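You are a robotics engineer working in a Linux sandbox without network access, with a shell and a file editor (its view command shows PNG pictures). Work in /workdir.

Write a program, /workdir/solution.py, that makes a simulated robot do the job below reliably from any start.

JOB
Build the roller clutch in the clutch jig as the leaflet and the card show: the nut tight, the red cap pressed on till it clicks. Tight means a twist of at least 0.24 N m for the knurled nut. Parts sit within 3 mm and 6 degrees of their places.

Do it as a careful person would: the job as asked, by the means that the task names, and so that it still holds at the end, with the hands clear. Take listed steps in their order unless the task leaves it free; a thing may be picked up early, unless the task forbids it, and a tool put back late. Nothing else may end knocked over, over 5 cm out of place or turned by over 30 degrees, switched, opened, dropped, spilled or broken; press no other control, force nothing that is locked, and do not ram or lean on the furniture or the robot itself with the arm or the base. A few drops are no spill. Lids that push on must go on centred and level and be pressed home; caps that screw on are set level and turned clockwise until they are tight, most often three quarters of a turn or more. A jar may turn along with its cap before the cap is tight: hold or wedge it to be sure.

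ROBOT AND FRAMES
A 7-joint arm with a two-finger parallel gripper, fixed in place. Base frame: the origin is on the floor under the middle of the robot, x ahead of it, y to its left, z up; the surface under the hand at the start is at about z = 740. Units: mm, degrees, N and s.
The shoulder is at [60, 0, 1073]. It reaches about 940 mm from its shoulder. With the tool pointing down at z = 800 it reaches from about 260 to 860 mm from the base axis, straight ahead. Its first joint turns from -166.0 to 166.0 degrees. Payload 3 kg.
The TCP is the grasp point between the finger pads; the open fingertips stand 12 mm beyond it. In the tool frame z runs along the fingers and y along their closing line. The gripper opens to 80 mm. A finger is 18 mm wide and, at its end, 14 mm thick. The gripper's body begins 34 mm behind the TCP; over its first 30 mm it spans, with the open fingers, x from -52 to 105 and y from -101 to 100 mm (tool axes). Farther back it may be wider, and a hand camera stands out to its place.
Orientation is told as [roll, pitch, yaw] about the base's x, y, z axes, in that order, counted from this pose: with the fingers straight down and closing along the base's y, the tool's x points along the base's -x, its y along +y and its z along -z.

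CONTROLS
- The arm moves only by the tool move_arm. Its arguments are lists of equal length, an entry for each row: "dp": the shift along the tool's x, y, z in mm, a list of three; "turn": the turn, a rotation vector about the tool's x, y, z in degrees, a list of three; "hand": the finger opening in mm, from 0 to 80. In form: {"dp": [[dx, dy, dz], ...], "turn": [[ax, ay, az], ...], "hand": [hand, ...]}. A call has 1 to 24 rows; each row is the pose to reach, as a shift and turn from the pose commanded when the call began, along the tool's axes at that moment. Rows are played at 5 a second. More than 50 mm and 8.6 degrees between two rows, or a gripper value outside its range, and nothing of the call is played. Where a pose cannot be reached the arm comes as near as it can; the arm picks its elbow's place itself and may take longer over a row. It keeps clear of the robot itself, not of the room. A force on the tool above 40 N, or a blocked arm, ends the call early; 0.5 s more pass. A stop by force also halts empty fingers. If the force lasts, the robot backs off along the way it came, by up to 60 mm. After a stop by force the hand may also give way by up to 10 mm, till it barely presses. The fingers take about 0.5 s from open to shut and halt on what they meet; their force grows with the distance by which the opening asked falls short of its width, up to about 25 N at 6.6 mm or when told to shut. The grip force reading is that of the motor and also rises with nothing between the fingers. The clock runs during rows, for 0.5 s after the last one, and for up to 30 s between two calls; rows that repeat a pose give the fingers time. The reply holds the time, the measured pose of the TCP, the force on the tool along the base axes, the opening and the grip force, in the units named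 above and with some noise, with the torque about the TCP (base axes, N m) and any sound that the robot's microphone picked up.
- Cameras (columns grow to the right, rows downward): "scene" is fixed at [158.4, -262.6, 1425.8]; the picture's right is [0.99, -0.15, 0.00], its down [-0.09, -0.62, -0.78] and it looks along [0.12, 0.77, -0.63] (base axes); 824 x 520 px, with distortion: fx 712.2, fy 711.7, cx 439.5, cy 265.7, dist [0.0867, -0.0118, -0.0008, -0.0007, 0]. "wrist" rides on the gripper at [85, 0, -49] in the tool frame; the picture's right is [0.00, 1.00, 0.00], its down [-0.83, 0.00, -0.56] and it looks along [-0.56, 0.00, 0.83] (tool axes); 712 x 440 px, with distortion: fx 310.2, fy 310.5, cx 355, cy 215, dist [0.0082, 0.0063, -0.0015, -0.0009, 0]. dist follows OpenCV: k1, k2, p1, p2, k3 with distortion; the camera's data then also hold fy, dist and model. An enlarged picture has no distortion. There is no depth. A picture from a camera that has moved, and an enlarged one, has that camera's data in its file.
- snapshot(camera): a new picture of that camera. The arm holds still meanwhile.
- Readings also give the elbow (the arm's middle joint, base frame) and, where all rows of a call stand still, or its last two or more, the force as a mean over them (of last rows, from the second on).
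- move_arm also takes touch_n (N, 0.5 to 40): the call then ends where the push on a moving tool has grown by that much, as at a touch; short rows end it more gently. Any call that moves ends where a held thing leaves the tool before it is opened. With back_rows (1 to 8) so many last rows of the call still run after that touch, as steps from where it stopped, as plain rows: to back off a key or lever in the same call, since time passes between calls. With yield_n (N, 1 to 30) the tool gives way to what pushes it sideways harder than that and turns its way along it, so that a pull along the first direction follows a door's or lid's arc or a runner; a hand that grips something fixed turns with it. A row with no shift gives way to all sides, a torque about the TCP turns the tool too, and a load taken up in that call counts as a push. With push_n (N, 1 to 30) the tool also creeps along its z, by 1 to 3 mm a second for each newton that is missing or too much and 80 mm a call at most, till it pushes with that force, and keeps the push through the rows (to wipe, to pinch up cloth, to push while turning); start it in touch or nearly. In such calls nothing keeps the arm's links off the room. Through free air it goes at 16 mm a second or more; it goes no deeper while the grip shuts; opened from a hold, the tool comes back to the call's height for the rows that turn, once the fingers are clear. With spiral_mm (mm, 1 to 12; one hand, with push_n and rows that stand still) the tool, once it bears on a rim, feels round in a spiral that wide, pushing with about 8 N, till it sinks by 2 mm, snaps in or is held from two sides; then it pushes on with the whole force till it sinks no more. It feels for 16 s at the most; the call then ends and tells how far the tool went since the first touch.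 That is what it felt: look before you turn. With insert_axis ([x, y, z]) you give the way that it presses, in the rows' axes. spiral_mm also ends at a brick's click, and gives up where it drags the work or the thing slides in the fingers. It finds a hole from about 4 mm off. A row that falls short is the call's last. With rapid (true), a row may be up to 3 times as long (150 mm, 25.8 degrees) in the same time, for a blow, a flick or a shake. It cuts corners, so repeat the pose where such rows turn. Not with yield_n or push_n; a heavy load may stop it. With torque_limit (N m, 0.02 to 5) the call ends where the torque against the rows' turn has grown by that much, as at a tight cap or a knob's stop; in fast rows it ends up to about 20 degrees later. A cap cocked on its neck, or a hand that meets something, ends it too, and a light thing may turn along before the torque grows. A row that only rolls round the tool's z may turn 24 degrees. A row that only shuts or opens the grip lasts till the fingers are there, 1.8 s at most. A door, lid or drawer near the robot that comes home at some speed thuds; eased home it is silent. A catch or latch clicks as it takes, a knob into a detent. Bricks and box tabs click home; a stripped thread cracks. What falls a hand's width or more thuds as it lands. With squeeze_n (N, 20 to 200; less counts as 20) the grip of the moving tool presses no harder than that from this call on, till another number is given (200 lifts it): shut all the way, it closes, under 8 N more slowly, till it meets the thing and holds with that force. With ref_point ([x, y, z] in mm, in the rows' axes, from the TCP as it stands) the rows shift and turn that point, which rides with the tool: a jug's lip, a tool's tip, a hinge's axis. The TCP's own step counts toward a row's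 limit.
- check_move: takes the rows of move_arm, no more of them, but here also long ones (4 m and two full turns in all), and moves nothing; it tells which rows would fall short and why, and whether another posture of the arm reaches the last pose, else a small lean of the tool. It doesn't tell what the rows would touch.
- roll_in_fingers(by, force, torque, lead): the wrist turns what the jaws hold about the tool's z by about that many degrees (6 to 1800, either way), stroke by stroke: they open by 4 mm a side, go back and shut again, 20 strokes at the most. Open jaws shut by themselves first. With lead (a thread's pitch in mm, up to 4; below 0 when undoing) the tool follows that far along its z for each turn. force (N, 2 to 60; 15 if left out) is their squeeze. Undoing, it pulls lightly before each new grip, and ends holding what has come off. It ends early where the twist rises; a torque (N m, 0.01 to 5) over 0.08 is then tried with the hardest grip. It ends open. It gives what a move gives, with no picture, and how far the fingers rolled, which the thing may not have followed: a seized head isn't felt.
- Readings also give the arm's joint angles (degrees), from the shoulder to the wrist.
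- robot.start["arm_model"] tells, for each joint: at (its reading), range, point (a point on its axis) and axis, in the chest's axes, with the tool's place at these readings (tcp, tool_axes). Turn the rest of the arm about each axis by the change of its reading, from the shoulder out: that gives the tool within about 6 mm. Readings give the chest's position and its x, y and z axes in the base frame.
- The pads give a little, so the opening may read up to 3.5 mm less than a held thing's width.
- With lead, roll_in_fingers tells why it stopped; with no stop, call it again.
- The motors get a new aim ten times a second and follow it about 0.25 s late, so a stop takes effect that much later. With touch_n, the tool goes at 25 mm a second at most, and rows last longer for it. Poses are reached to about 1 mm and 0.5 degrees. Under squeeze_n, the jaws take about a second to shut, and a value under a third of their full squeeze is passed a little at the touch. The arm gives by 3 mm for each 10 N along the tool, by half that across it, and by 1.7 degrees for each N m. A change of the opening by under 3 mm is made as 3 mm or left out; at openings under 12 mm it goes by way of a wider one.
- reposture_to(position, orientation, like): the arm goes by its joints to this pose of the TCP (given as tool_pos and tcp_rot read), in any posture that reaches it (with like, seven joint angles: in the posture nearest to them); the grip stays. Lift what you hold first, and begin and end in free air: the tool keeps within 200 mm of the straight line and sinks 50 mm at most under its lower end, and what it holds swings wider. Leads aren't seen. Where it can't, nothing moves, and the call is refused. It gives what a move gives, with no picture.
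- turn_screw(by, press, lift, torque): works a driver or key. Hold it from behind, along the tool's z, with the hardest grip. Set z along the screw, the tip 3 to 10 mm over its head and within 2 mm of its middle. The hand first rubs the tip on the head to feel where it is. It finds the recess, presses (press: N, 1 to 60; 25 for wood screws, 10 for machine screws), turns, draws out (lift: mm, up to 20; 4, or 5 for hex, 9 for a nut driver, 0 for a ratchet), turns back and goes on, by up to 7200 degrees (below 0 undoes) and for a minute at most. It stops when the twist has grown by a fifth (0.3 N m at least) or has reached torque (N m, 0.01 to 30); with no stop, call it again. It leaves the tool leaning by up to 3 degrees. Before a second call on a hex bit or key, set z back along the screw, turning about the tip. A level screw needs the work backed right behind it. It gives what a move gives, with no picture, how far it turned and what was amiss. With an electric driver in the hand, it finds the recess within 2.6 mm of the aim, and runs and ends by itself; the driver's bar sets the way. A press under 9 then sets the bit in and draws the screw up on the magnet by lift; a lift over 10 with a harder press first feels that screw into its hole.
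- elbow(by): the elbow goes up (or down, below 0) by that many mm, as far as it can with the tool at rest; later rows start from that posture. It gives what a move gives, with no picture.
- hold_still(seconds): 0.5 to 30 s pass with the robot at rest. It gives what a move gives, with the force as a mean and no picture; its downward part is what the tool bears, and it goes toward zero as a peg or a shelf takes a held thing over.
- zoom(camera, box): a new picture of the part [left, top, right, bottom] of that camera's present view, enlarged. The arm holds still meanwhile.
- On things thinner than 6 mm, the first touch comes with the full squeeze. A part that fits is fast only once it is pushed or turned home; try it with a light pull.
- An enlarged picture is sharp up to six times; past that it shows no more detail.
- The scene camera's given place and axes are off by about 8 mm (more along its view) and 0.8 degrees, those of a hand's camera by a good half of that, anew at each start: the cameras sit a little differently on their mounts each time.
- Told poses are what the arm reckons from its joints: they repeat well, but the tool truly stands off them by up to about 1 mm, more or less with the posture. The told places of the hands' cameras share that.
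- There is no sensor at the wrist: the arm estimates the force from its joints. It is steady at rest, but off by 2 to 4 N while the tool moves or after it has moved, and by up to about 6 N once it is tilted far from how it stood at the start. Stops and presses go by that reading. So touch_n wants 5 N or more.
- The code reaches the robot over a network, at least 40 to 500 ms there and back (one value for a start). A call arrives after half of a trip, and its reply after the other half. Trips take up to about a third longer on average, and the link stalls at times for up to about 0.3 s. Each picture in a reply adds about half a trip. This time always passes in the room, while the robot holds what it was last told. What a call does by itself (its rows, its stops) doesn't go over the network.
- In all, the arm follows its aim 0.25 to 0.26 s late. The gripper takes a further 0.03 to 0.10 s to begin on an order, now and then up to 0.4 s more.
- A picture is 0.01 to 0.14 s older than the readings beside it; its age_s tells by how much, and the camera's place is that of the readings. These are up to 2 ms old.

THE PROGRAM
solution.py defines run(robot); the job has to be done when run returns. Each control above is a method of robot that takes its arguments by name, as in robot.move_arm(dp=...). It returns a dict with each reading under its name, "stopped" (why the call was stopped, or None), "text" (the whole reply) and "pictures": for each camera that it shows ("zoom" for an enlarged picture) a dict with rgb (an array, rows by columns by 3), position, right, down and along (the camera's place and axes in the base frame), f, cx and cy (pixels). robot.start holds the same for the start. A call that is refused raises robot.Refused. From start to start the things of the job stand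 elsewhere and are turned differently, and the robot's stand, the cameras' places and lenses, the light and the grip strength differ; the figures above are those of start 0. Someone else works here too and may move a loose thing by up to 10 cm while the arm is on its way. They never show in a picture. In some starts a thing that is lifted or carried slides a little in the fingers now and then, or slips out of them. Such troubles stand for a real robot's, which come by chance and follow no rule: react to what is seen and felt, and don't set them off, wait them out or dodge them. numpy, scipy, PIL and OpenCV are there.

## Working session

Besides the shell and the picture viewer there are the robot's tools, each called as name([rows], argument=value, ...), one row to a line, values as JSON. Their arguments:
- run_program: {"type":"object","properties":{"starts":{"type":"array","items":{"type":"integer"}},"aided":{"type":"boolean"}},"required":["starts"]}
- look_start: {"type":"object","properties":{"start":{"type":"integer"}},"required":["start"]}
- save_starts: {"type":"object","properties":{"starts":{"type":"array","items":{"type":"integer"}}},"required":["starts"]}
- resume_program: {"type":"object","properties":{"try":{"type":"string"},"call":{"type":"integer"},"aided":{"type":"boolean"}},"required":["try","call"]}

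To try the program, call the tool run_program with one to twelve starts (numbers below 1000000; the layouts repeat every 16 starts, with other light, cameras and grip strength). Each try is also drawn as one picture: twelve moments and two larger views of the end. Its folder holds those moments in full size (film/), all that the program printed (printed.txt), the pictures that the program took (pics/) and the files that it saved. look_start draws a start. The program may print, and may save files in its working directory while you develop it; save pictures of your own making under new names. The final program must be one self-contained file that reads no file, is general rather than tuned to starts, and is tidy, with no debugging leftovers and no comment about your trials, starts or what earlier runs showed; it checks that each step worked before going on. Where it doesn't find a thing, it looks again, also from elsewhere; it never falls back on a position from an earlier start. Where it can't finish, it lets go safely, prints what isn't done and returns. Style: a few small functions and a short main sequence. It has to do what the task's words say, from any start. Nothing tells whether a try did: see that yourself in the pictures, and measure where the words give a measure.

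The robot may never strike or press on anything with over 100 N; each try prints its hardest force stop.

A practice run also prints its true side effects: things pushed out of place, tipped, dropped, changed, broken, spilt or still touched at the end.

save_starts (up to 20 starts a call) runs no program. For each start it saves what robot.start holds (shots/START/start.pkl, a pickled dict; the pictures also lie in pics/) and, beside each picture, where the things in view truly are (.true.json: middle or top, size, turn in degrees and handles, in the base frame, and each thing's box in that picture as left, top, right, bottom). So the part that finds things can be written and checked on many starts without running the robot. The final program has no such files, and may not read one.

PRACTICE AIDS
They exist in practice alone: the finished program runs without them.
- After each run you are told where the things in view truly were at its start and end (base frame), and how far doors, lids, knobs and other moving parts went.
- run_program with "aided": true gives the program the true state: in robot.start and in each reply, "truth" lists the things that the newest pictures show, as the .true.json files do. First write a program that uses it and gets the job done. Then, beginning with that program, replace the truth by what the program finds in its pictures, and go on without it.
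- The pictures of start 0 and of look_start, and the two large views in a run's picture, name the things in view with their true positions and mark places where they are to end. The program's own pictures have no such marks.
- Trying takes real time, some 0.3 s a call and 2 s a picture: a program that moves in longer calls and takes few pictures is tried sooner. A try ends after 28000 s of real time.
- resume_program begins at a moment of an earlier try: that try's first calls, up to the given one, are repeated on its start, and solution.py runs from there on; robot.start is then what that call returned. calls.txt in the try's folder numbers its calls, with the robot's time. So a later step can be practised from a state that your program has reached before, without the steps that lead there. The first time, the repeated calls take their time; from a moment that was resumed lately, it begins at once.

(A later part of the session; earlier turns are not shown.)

run_program(starts=[118,119,120,121,122,123,124,125,126,127,128,129])

```text
start 118: the program ran to its end; ended at 1073 s after 443 calls; force stops 0; side effects: none; picture: runs/070_start118/film.png
truly, at the start (base frame, mm): clutch shaft middle [296.0, 435.0, 780.0], turned 129.0 degrees; bronze bush middle [420.0, 319.0, 744.0], turned -119.0 degrees; clutch drum middle [279.0, 806.0, 755.0], turned -72.0 degrees; cam star middle [119.0, 727.0, 750.0], turned 169.0 degrees; rubber spring middle [583.0, 466.0, 750.0], turned -43.0 degrees; steel roller middle [422.0, 420.0, 750.0], turned -68.0 degrees; rubber spring middle [505.0, 313.0, 750.0], turned -127.0 degrees; steel roller middle [623.0, 605.0, 750.0], turned -47.0 degrees; rubber spring middle [553.0, 547.0, 750.0], turned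 104.0 degrees; steel roller middle [470.0, 413.0, 750.0], turned 141.0 degrees; rubber spring middle [632.0, 459.0, 750.0], turned -4.0 degrees; steel roller middle [543.0, 453.0, 750.0], turned -71.0 degrees; clutch cover middle [420.0, 742.0, 746.0], turned 126.0 degrees; knurled nut middle [367.0, 578.0, 745.0], turned -171.0 degrees; thread cap middle [540.0, 391.0, 747.0], turned -76.0 degrees
truly, at the end (base frame, mm): clutch drum middle [444.0, 549.0, 788.0], turned 142.0 degrees; clutch cover middle [443.0, 549.0, 805.0], turned -18.0 degrees; knurled nut middle [443.0, 549.0, 817.0], turned 99.0 degrees; thread cap middle [443.0, 549.0, 831.0], turned -61.0 degrees; clutch leaflet middle [663.0, 769.0, 873.0], turned -45.0 degrees
The clutch is built: the nut is tight and the cap has clicked.

start 119: the program ran to its end; ended at 795 s after 385 calls; force stops 0; side effects: none; picture: runs/070_start119/film.png
truly, at the start (base frame, mm): clutch shaft middle [389.0, 314.0, 780.0], turned -45.0 degrees; bronze bush middle [409.0, 153.0, 744.0], turned 8.0 degrees; clutch drum middle [640.0, 298.0, 755.0], turned -79.0 degrees; cam star middle [511.0, 392.0, 750.0], turned 0.0 degrees; rubber spring middle [604.0, -149.0, 750.0], turned -53.0 degrees; steel roller middle [545.0, -114.0, 750.0], turned 93.0 degrees; rubber spring middle [545.0, 293.0, 750.0], turned -148.0 degrees; steel roller middle [672.0, -161.0, 750.0], turned -38.0 degrees; rubber spring middle [671.0, 10.0, 750.0], turned -137.0 degrees; steel roller middle [473.0, 163.0, 750.0], turned -177.0 degrees; rubber spring middle [635.0, -83.0, 750.0], turned -153.0 degrees; steel roller middle [616.0, 32.0, 750.0], turned 93.0 degrees; clutch cover middle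 [467.0, -57.0, 746.0], turned 22.0 degrees; knurled nut middle [677.0, 121.0, 745.0], turned -176.0 degrees; thread cap middle [631.0, 119.0, 747.0], turned -1.0 degrees; grey plug middle [369.0, 588.0, 747.0], turned -90.0 degrees
truly, at the end (base frame, mm): clutch drum middle [552.0, 126.0, 788.0], turned -95.0 degrees; cam star middle [552.0, 125.0, 789.0], turned -92.0 degrees; steel roller middle [547.0, 97.0, 788.0], turned -133.0 degrees; steel roller middle [524.0, 131.0, 788.0], turned 120.0 degrees; clutch cover middle [552.0, 125.0, 805.0], turned 50.0 degrees; knurled nut middle [552.0, 125.0, 817.0], turned 156.0 degrees; thread cap middle [552.0, 125.0, 831.0], turned -149.0 degrees; clutch leaflet middle [852.0, 82.0, 873.0], turned -88.0 degrees
The clutch is built: the nut is tight and the cap has clicked.

start 120: the program ran to its end; ended at 815 s after 411 calls; force stops 0; side effects: none; picture: runs/070_start120/film.png
truly, at the start (base frame, mm): clutch shaft middle [349.0, 335.0, 780.0], turned -51.0 degrees; bronze bush middle [500.0, -16.0, 744.0], turned -56.0 degrees; clutch drum middle [454.0, 420.0, 755.0], turned 76.0 degrees; cam star middle [376.0, 156.0, 750.0], turned 3.0 degrees; rubber spring middle [407.0, 305.0, 750.0], turned 107.0 degrees; steel roller middle [535.0, 269.0, 750.0], turned -126.0 degrees; rubber spring middle [546.0, -98.0, 750.0], turned -117.0 degrees; steel roller middle [579.0, -43.0, 750.0], turned -180.0 degrees; rubber spring middle [342.0, 222.0, 750.0], turned 109.0 degrees; steel roller middle [361.0, 98.0, 750.0], turned 86.0 degrees; rubber spring middle [474.0, -161.0, 750.0], turned -63.0 degrees; steel roller middle [434.0, 68.0, 750.0], turned -45.0 degrees;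 clutch cover middle [628.0, 231.0, 746.0], turned -146.0 degrees; knurled nut middle [369.0, 50.0, 745.0], turned -90.0 degrees; thread cap middle [319.0, -141.0, 747.0], turned -1.0 degrees; grey plug middle [319.0, 588.0, 747.0], turned -90.0 degrees
truly, at the end (base frame, mm): clutch drum middle [502.0, 124.0, 788.0], turned 44.0 degrees; steel roller middle [498.0, 96.0, 788.0], turned 4.0 degrees; clutch cover middle [503.0, 125.0, 805.0], turned -148.0 degrees; knurled nut middle [502.0, 125.0, 817.0], turned -103.0 degrees; thread cap middle [502.0, 125.0, 831.0], turned 59.0 degrees; clutch leaflet middle [815.0, 115.0, 873.0], turned -94.0 degrees; clutch card middle [730.0, 471.0, 829.0], turned -75.0 degrees
The clutch is built: the nut is tight and the cap has clicked.

start 121: the program ran to its end; ended at 779 s after 396 calls; force stops 0; side effects: none; picture: runs/070_start121/film.png
truly, at the start (base frame, mm): clutch shaft middle [28.0, 557.0, 780.0], turned 165.0 degrees; bronze bush middle [158.0, 496.0, 744.0], turned 58.0 degrees; clutch drum middle [94.0, 829.0, 755.0], turned 132.0 degrees; cam star middle [131.0, 711.0, 750.0], turned 46.0 degrees; rubber spring middle [424.0, 337.0, 750.0], turned 114.0 degrees; steel roller middle [157.0, 427.0, 750.0], turned -35.0 degrees; rubber spring middle [359.0, 616.0, 750.0], turned -130.0 degrees; steel roller middle [328.0, 484.0, 750.0], turned -46.0 degrees; rubber spring middle [433.0, 515.0, 750.0], turned -92.0 degrees; steel roller middle [290.0, 660.0, 750.0], turned 86.0 degrees; rubber spring middle [245.0, 514.0, 750.0], turned 180.0 degrees; steel roller middle [359.0, 546.0, 750.0], turned -22.0 degrees; clutch cover middle [232.0, 784.0, 746.0], turned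 -134.0 degrees; knurled nut middle [305.0, 397.0, 745.0], turned 109.0 degrees; thread cap middle [332.0, 578.0, 747.0], turned 158.0 degrees
truly, at the end (base frame, mm): clutch drum middle [231.0, 620.0, 788.0], turned -18.0 degrees; rubber spring middle [217.0, 595.0, 788.0], turned -144.0 degrees; steel roller middle [248.0, 597.0, 788.0], turned -35.0 degrees; steel roller middle [207.0, 604.0, 788.0], turned -52.0 degrees; clutch cover middle [231.0, 620.0, 805.0], turned -134.0 degrees; knurled nut middle [231.0, 620.0, 817.0], turned 112.0 degrees; thread cap middle [231.0, 620.0, 831.0], turned 114.0 degrees; clutch leaflet middle [464.0, 825.0, 873.0], turned -48.0 degrees; clutch card middle [154.0, 1010.0, 829.0], turned -65.0 degrees
The clutch is built: the nut is tight and the cap has clicked.

start 122: the program ran to its end; ended at 926 s after 490 calls; force stops 0; side effects: none; picture: runs/070_start122/film.png
truly, at the start (base frame, mm): clutch shaft middle [234.0, 563.0, 780.0], turned 50.0 degrees; bronze bush middle [87.0, 471.0, 744.0], turned -4.0 degrees; clutch drum middle [238.0, 769.0, 755.0], turned 31.0 degrees; cam star middle [97.0, 583.0, 750.0], turned -146.0 degrees; rubber spring middle [503.0, 567.0, 750.0], turned 156.0 degrees; steel roller middle [493.0, 402.0, 750.0], turned -93.0 degrees; rubber spring middle [452.0, 521.0, 750.0], turned -127.0 degrees; steel roller middle [403.0, 479.0, 750.0], turned -159.0 degrees; rubber spring middle [145.0, 526.0, 750.0], turned -15.0 degrees; steel roller middle [283.0, 371.0, 750.0], turned 45.0 degrees; rubber spring middle [531.0, 330.0, 750.0], turned 169.0 degrees; steel roller middle [429.0, 419.0, 750.0], turned 127.0 degrees; clutch cover middle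 [220.0, 414.0, 746.0], turned -93.0 degrees; knurled nut middle [450.0, 305.0, 745.0], turned -19.0 degrees; thread cap middle [570.0, 450.0, 747.0], turned -29.0 degrees
truly, at the end (base frame, mm): clutch drum middle [338.0, 515.0, 788.0], turned 14.0 degrees; steel roller middle [354.0, 491.0, 788.0], turned 169.0 degrees; clutch cover middle [337.0, 515.0, 805.0], turned -104.0 degrees; knurled nut middle [337.0, 514.0, 817.0], turned -102.0 degrees; thread cap middle [337.0, 514.0, 831.0], turned -14.0 degrees; clutch leaflet middle [549.0, 706.0, 873.0], turned -47.0 degrees
The clutch is built: the nut is tight and the cap has clicked.

start 123: the program ran to its end; ended at 723 s after 369 calls; force stops 0; side effects: none; picture: runs/070_start123/film.png
truly, at the start (base frame, mm): clutch shaft middle [328.0, 695.0, 780.0], turned 13.0 degrees; bronze bush middle [50.0, 710.0, 744.0], turned 72.0 degrees; clutch drum middle [169.0, 780.0, 755.0], turned 32.0 degrees; cam star middle [191.0, 378.0, 750.0], turned 133.0 degrees; rubber spring middle [94.0, 540.0, 750.0], turned -22.0 degrees; steel roller middle [395.0, 582.0, 750.0], turned -120.0 degrees; rubber spring middle [432.0, 445.0, 750.0], turned 38.0 degrees; steel roller middle [399.0, 509.0, 750.0], turned 133.0 degrees; rubber spring middle [310.0, 636.0, 750.0], turned -143.0 degrees; steel roller middle [381.0, 622.0, 750.0], turned 169.0 degrees; rubber spring middle [442.0, 331.0, 750.0], turned 120.0 degrees; steel roller middle [504.0, 509.0, 750.0], turned -134.0 degrees; clutch cover middle [183.0, 600.0, 746.0], turned -66.0 degrees; knurled nut middle [161.0, 468.0, 745.0], turned 134.0 degrees; thread cap middle [533.0, 406.0, 747.0], turned -135.0 degrees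; grey plug middle [-155.0, 747.0, 747.0], turned -45.0 degrees
truly, at the end (base frame, mm): clutch drum middle [302.0, 549.0, 788.0], turned 63.0 degrees; steel roller middle [319.0, 527.0, 788.0], turned -74.0 degrees; clutch cover middle [302.0, 549.0, 805.0], turned -112.0 degrees; knurled nut middle [302.0, 549.0, 817.0], turned 105.0 degrees; thread cap middle [302.0, 549.0, 832.0], turned -120.0 degrees; clutch leaflet middle [518.0, 769.0, 873.0], turned -44.0 degrees
The clutch is built: the nut is tight and the cap has clicked.

start 124: the program ran to its end; ended at 855 s after 410 calls; force stops 0; side effects: none; picture: runs/070_start124/film.png
truly, at the start (base frame, mm): clutch shaft middle [235.0, 407.0, 780.0], turned -110.0 degrees; bronze bush middle [56.0, 729.0, 744.0], turned 167.0 degrees; clutch drum middle [359.0, 725.0, 755.0], turned -129.0 degrees; cam star middle [140.0, 614.0, 750.0], turned -137.0 degrees; rubber spring middle [438.0, 601.0, 750.0], turned -101.0 degrees; steel roller middle [316.0, 484.0, 750.0], turned 26.0 degrees; rubber spring middle [387.0, 475.0, 750.0], turned 65.0 degrees; steel roller middle [403.0, 243.0, 750.0], turned 81.0 degrees; rubber spring middle [498.0, 467.0, 750.0], turned 67.0 degrees; steel roller middle [317.0, 659.0, 750.0], turned 27.0 degrees; rubber spring middle [384.0, 407.0, 750.0], turned 171.0 degrees; steel roller middle [449.0, 677.0, 750.0], turned -159.0 degrees; clutch cover middle [558.0, 525.0, 746.0], turned 20.0 degrees; knurled nut middle [361.0, 343.0, 745.0], turned -152.0 degrees; thread cap middle [256.0, 500.0, 747.0], turned -96.0 degrees
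truly, at the end (base frame, mm): clutch drum middle [372.0, 550.0, 788.0], turned 172.0 degrees; steel roller middle [389.0, 527.0, 788.0], turned 72.0 degrees; clutch cover middle [372.0, 550.0, 805.0], turned 32.0 degrees; knurled nut middle [373.0, 549.0, 817.0], turned -151.0 degrees; thread cap middle [373.0, 549.0, 831.0], turned -114.0 degrees; clutch leaflet middle [625.0, 732.0, 873.0], turned -50.0 degrees
The clutch is built: the nut is tight and the cap has clicked.

start 125: the program ran to its end; ended at 779 s after 379 calls; force stops 1, the hardest at 40 N; side effects: none; picture: runs/070_start125/film.png
truly, at the start (base frame, mm): clutch shaft middle [345.0, 543.0, 780.0], turned -56.0 degrees; bronze bush middle [6.0, 590.0, 744.0], turned 52.0 degrees; clutch drum middle [115.0, 688.0, 755.0], turned -91.0 degrees; cam star middle [225.0, 807.0, 750.0], turned -37.0 degrees; rubber spring middle [107.0, 485.0, 750.0], turned -123.0 degrees; steel roller middle [462.0, 591.0, 750.0], turned -96.0 degrees; rubber spring middle [86.0, 561.0, 750.0], turned -19.0 degrees; steel roller middle [143.0, 557.0, 750.0], turned -178.0 degrees; rubber spring middle [445.0, 538.0, 750.0], turned 60.0 degrees; steel roller middle [291.0, 651.0, 750.0], turned -72.0 degrees; rubber spring middle [498.0, 463.0, 750.0], turned 89.0 degrees; steel roller middle [244.0, 666.0, 750.0], turned 156.0 degrees; clutch cover middle [361.0, 332.0, 746.0], turned 12.0 degrees; knurled nut middle [533.0, 581.0, 745.0], turned 60.0 degrees; thread cap middle [189.0, 441.0, 747.0], turned 48.0 degrees
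truly, at the end (base frame, mm): clutch drum middle [267.0, 585.0, 788.0], turned -106.0 degrees; steel roller middle [244.0, 569.0, 788.0], turned -178.0 degrees; clutch cover middle [267.0, 585.0, 805.0], turned 41.0 degrees; knurled nut middle [267.0, 585.0, 817.0], turned 76.0 degrees; thread cap middle [267.0, 585.0, 831.0], turned 47.0 degrees; clutch leaflet middle [542.0, 770.0, 873.0], turned -43.0 degrees; clutch card middle [156.0, 978.0, 829.0], turned -48.0 degrees
The clutch is built: the nut is tight and the cap has clicked.

start 126: the program ran to its end; ended at 874 s after 374 calls; force stops 0; side effects: none; picture: runs/070_start126/film.png
truly, at the start (base frame, mm): clutch shaft middle [33.0, 653.0, 780.0], turned -35.0 degrees; bronze bush middle [101.0, 527.0, 744.0], turned 139.0 degrees; clutch drum middle [269.0, 332.0, 755.0], turned -128.0 degrees; cam star middle [188.0, 606.0, 750.0], turned 63.0 degrees; rubber spring middle [446.0, 231.0, 750.0], turned -134.0 degrees; steel roller middle [357.0, 265.0, 750.0], turned -32.0 degrees; rubber spring middle [294.0, 253.0, 750.0], turned 116.0 degrees; steel roller middle [356.0, 631.0, 750.0], turned 94.0 degrees; rubber spring middle [381.0, 592.0, 750.0], turned -73.0 degrees; steel roller middle [366.0, 374.0, 750.0], turned -53.0 degrees; rubber spring middle [372.0, 538.0, 750.0], turned -148.0 degrees; steel roller middle [485.0, 332.0, 750.0], turned -152.0 degrees; clutch cover middle [410.0, 429.0, 746.0], turned 42.0 degrees; knurled nut middle [512.0, 467.0, 745.0], turned 63.0 degrees; thread cap middle [298.0, 205.0, 747.0], turned -85.0 degrees; clutch leaflet middle [552.0, 658.0, 873.0], turned -49.0 degrees
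truly, at the end (base frame, mm): clutch drum middle [302.0, 479.0, 788.0], turned -126.0 degrees; steel roller middle [318.0, 456.0, 788.0], turned -21.0 degrees; clutch cover middle [302.0, 479.0, 805.0], turned 83.0 degrees; knurled nut middle [302.0, 479.0, 817.0], turned 71.0 degrees; thread cap middle [302.0, 479.0, 832.0], turned -52.0 degrees; clutch leaflet middle [552.0, 658.0, 873.0], turned -49.0 degrees; clutch card middle [339.0, 895.0, 829.0], turned -53.0 degrees
The clutch is built: the nut is tight and the cap has clicked.

start 127: the program ran to its end; ended at 680 s after 356 calls; force stops 0; side effects: none; picture: runs/070_start127/film.png
truly, at the start (base frame, mm): clutch shaft middle [161.0, 517.0, 780.0], turned 57.0 degrees; bronze bush middle [270.0, 322.0, 744.0], turned 154.0 degrees; clutch drum middle [102.0, 752.0, 755.0], turned 83.0 degrees; cam star middle [18.0, 610.0, 750.0], turned 156.0 degrees; rubber spring middle [383.0, 385.0, 750.0], turned 54.0 degrees; steel roller middle [390.0, 718.0, 750.0], turned -171.0 degrees; rubber spring middle [208.0, 548.0, 750.0], turned 70.0 degrees; steel roller middle [480.0, 279.0, 750.0], turned -31.0 degrees; rubber spring middle [355.0, 476.0, 750.0], turned 168.0 degrees; steel roller middle [140.0, 412.0, 750.0], turned 158.0 degrees; rubber spring middle [450.0, 568.0, 750.0], turned 97.0 degrees; steel roller middle [215.0, 492.0, 750.0], turned -133.0 degrees; clutch cover middle [480.0, 413.0, 746.0], turned -165.0 degrees; knurled nut middle [385.0, 446.0, 745.0], turned -51.0 degrees; thread cap middle [571.0, 485.0, 747.0], turned 25.0 degrees
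truly, at the end (base frame, mm): clutch drum middle [302.0, 549.0, 788.0], turned 68.0 degrees; clutch cover middle [303.0, 549.0, 805.0], turned -150.0 degrees; knurled nut middle [302.0, 549.0, 817.0], turned -78.0 degrees; thread cap middle [302.0, 550.0, 832.0], turned 58.0 degrees; clutch leaflet middle [556.0, 740.0, 873.0], turned -45.0 degrees; clutch card middle [235.0, 877.0, 829.0], turned -51.0 degrees
The clutch is built: the nut is tight and the cap has clicked.

start 128: the program ran to its end; ended at 721 s after 374 calls; force stops 0; side effects: none; picture: runs/070_start128/film.png
truly, at the start (base frame, mm): clutch shaft middle [299.0, 643.0, 780.0], turned -70.0 degrees; bronze bush middle [333.0, 444.0, 744.0], turned -131.0 degrees; clutch drum middle [83.0, 576.0, 755.0], turned 132.0 degrees; cam star middle [72.0, 732.0, 750.0], turned 7.0 degrees; rubber spring middle [373.0, 621.0, 750.0], turned 81.0 degrees; steel roller middle [361.0, 397.0, 750.0], turned -53.0 degrees; rubber spring middle [51.0, 445.0, 750.0], turned -104.0 degrees; steel roller middle [412.0, 373.0, 750.0], turned -90.0 degrees; rubber spring middle [336.0, 261.0, 750.0], turned -22.0 degrees; steel roller middle [397.0, 194.0, 750.0], turned -89.0 degrees; rubber spring middle [397.0, 243.0, 750.0], turned -163.0 degrees; steel roller middle [212.0, 370.0, 750.0], turned 84.0 degrees; clutch cover middle [474.0, 435.0, 746.0], turned 82.0 degrees; knurled nut middle [219.0, 427.0, 745.0], turned 121.0 degrees; thread cap middle [391.0, 539.0, 747.0], turned -135.0 degrees
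truly, at the end (base frame, mm): clutch drum middle [266.0, 515.0, 788.0], turned 118.0 degrees; steel roller middle [243.0, 498.0, 788.0], turned 69.0 degrees; clutch cover middle [267.0, 514.0, 805.0], turned 111.0 degrees; knurled nut middle [267.0, 514.0, 817.0], turned 152.0 degrees; thread cap middle [267.0, 514.0, 831.0], turned -119.0 degrees; clutch leaflet middle [508.0, 720.0, 873.0], turned -49.0 degrees; clutch card middle [176.0, 831.0, 829.0], turned -45.0 degrees
The clutch is built: the nut is tight and the cap has clicked.

start 129: the program ran to its end; ended at 744 s after 374 calls; force stops 0; side effects: none; picture: runs/070_start129/film.png
truly, at the start (base frame, mm): clutch shaft middle [236.0, 447.0, 780.0], turned -157.0 degrees; bronze bush middle [397.0, 637.0, 744.0], turned 156.0 degrees; clutch drum middle [-32.0, 764.0, 755.0], turned 92.0 degrees; cam star middle [176.0, 714.0, 750.0], turned -96.0 degrees; rubber spring middle [362.0, 540.0, 750.0], turned 96.0 degrees; steel roller middle [325.0, 350.0, 750.0], turned -110.0 degrees; rubber spring middle [270.0, 341.0, 750.0], turned 122.0 degrees; steel roller middle [545.0, 369.0, 750.0], turned 52.0 degrees; rubber spring middle [259.0, 685.0, 750.0], turned 52.0 degrees; steel roller middle [339.0, 401.0, 750.0], turned 125.0 degrees; rubber spring middle [206.0, 368.0, 750.0], turned -75.0 degrees; steel roller middle [416.0, 432.0, 750.0], turned 169.0 degrees; clutch cover middle [94.0, 597.0, 746.0], turned 177.0 degrees; knurled nut middle [279.0, 738.0, 745.0], turned 6.0 degrees; thread cap middle [333.0, 476.0, 747.0], turned -159.0 degrees; grey plug middle [-190.0, 783.0, 747.0], turned -45.0 degrees
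truly, at the end (base frame, mm): clutch drum middle [267.0, 585.0, 788.0], turned 46.0 degrees; clutch cover middle [267.0, 585.0, 805.0], turned 160.0 degrees; knurled nut middle [267.0, 585.0, 817.0], turned 8.0 degrees; thread cap middle [267.0, 585.0, 831.0], turned -159.0 degrees; clutch leaflet middle [477.0, 793.0, 873.0], turned -46.0 degrees; clutch card middle [171.0, 950.0, 829.0], turned -53.0 degrees
The clutch is built: the nut is tight and the cap has clicked.
```

```bash
cd /workdir; cmp solution.py dev/clutch.py && echo same; wc -l solution.py; cd dev && python3 under.py '070_*'; ls /workdir/runs | tail -15
```

```text
same
1435 solution.py
118: s 4.8 r 2.4 unclear 0 | 119: s 1.9 r 0.9 unclear 1 | 120: s 2.1 r 1.4 unclear 1 | 121: s 2.3 r 4.1 unclear 0 | 122: s 1.9 r 1.7 unclear 1 | 123: s 1.8 r 1.1 unclear 1 | 124: s 1.3 r 0.8 unclear 1 | 125: s 1.7 r 1.0 unclear 1 | 126: s 2.7 r 3.0 unclear 0 | 127: s 1.4 r 1.5 unclear 0 | 128: s 1.4 r 1.5 unclear 1 | 129: s 2.6 r 1.3 unclear 1
067_start7
068_start11
069_start11
070_start118
070_start119
070_start120
070_start121
070_start122
070_start123
070_start124
070_start125
070_start126
070_start127
070_start128
070_start129
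```

View /workdir/pics/a.png

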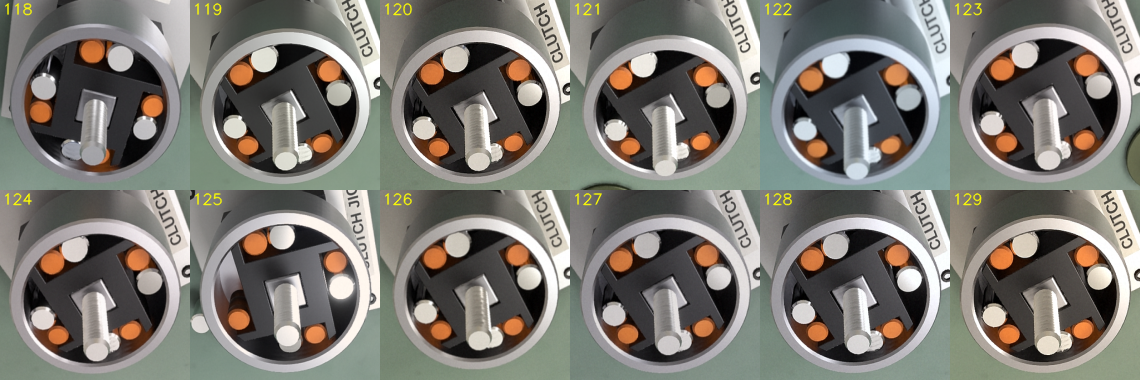

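```bash
cd /workdir; cat dev/under.py; for s in 118 121 122 125; do echo == $s; cat runs/070_start$s/printed.txt; ls runs/070_start$s; done
```

```text
"""checks springs and rollers in the last picture before the cover: python3 under.py 'runs glob'"""
import sys,glob,json
from clutch import *
from base import grid
from multiprocessing import Pool
cv2.setNumThreads(1)
class No:
    def covers(s,p): return np.zeros(p.shape[:-1],bool)
def load(f):
    s=json.load(open(f)); s['rgb']=cv2.imread(f[:-4]+'png')[...,::-1]; return Picture(s,np.zeros(6),No())
def hit(s,z):
    d=np.array(s['along'])+np.array(s['right'])*(356-s['cx'])/s['f']+np.array(s['down'])*(220-s['cy'])/s['f']
    return np.array(s['position'])+d*(z-s['position'][2])/d[2]
def one(run):
    fs=sorted(glob.glob(run+'/pics/*_zoom.json'),key=lambda f:int(f.split('/')[-1].split('_')[0])); J=[json.load(open(f)) for f in fs]
    H=np.array([hit(s,777) for s in J]); mid=H[np.argmax([(apart(H,h)<8).sum() for h in H])]; best=None
    for f,s,h in list(zip(fs,J,H))[::-1]:
        if apart(h,mid)>14 or s['position'][2]<900: continue
        p=load(f); c=p.smooth; m=((c[...,0]>1.4*c[...,1])&(c[...,1]>1.25*c[...,2])&(c[...,0]>100)&(c[...,1]>.4*c[...,0])).astype(np.uint8)
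        disk=cv2.fillConvexPoly(np.zeros_like(m),cv2.convexHull(p.project(mid*(1,1,0)+rings((42,798))[:,:3]).astype(np.int32)),1)
        st=cv2.connectedComponentsWithStats(m&disk)[2][1:,4]
        if (st>12*p.scale(mid)**2).sum()>=4: best=f,p; break
    if not best: return run+' no picture',np.zeros((190,190,3),np.uint8)
    f,p=best; base=mid*(1,1,0)+UP*741
    drum=clearest(measure(p,Part(DRUM,pose(base+UP*(33+dz))),(10,10,0,0,0,0),slack=(3,3,5,0,0,0)) for dz in(-4,0,4)); base=drum.frame[:3,3]-UP*33
    star=clearest(measure(p,Part(k,pose(base+UP*39)),(1.5,1.5,0,0,0,45),[drum]) for k in STARS); out=[]; im=p.rgb[...,::-1].copy()
    for kind,(x,y) in ((SPRING,(27.1,9.4)),(ROLLER,(28.1,-4.3))):
        for k in range(4):
            g=star.frame@pose(yaw=90*k)@pose((x,y*star.kind.hand,-1)); r=measure(p,Part(kind,g),(4,4,0,0,0,0),[drum,star])
            out.append((apart(r.frame[:3,3],g[:3,3]),r.score))
    uv=p.project(base+rings((47,63),(44,40))[:,:3]); a=np.maximum(uv.min(0),0).astype(int); b=uv.max(0).astype(int)
    im=cv2.resize(im[a[1]:b[1],a[0]:b[0]],(190,190),interpolation=cv2.INTER_AREA); n=run.split('start')[-1]; cv2.putText(im,n,(2,14),0,.5,(0,255,255),1,cv2.LINE_AA)
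    o=np.array(out); o[o[:,1]<.36,0]=0; return f"{n}: s {o[:4,0].max():.1f} r {o[4:,0].max():.1f} unclear {(o[:,1]<.36).sum()}",im
if __name__=='__main__':
    runs=sorted([r for a in sys.argv[1:] for r in glob.glob('/workdir/runs/'+a)],key=lambda r:int(r.split('start')[-1]))
    with Pool(2) as pool: R=pool.map(one,runs,1)
    print(' | '.join(r[0] for r in R)); cv2.imwrite('/workdir/pics/a.png',grid([r[1] for r in R],6))
== 118
The clutch is built: the nut is tight and the cap has clicked.
calls.txt
film
film.png
pics
printed.txt
solution.py
== 121
The clutch is built: the nut is tight and the cap has clicked.
calls.txt
film
film.png
pics
printed.txt
solution.py
== 122
The clutch is built: the nut is tight and the cap has clicked.
calls.txt
film
film.png
pics
printed.txt
solution.py
== 125
The clutch is built: the nut is tight and the cap has clicked.
calls.txt
film
film.png
pics
printed.txt
solution.py
```

```bash
cd /workdir; ls runs/070_start125/pics | grep png | tr '\n' ' '; echo; wc -l runs/070_start125/calls.txt; grep -n -i "force\|stop" runs/070_start125/calls.txt | head -20; sed -n 1,5p runs/070_start125/calls.txt | cut -c1-250
```

```text
000_scene.png 000_wrist.png 005_wrist.png 006_zoom.png 008_zoom.png 011_zoom.png 014_zoom.png 019_zoom.png 022_zoom.png 025_zoom.png 029_wrist.png 030_zoom.png 031_zoom.png 032_zoom.png 033_zoom.png 034_zoom.png 035_zoom.png 037_zoom.png 038_zoom.png 039_zoom.png 040_zoom.png 041_zoom.png 043_zoom.png 044_zoom.png 045_zoom.png 046_zoom.png 049_wrist.png 050_zoom.png 051_zoom.png 054_wrist.png 057_wrist.png 062_zoom.png 064_zoom.png 070_zoom.png 072_zoom.png 079_zoom.png 083_zoom.png 085_zoom.png 089_wrist.png 090_zoom.png 091_zoom.png 092_zoom.png 096_zoom.png 100_zoom.png 105_zoom.png 109_zoom.png 111_zoom.png 119_zoom.png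 120_zoom.png 127_zoom.png 130_zoom.png 132_zoom.png 138_zoom.png 139_zoom.png 146_zoom.png 151_zoom.png 153_zoom.png 161_zoom.png 162_zoom.png 173_zoom.png 178_zoom.png 180_zoom.png 187_zoom.png 188_zoom.png 194_zoom.png 198_zoom.png 200_zoom.png 205_zoom.png 206_zoom.png 213_zoom.png 216_zoom.png 218_zoom.png 225_zoom.png 226_zoom.png 232_zoom.png 236_zoom.png 238_zoom.png 244_zoom.png 245_zoom.png 252_zoom.png 255_zoom.png 257_zoom.png 264_zoom.png 265_zoom.png 271_zoom.png 275_zoom.png 277_zoom.png 282_zoom.png 283_zoom.png 290_zoom.png 293_zoom.png 295_zoom.png 300_zoom.png 301_zoom.png 308_zoom.png 311_zoom.png 313_zoom.png 322_zoom.png 323_zoom.png 331_zoom.png 335_zoom.png 337_zoom.png 343_zoom.png 344_zoom.png 350_zoom.png 354_zoom.png 356_zoom.png 362_zoom.png 363_zoom.png 369_zoom.png 372_zoom.png 408_zoom.png 411_zoom.png 413_zoom.png 418_zoom.png 419_zoom.png 425_zoom.png 
379 runs/070_start125/calls.txt
1 0.9 s move_arm
2 3.2 s reposture_to
3 6.0 s move_arm
4 6.3 s snapshot
5 7.0 s zoom
```

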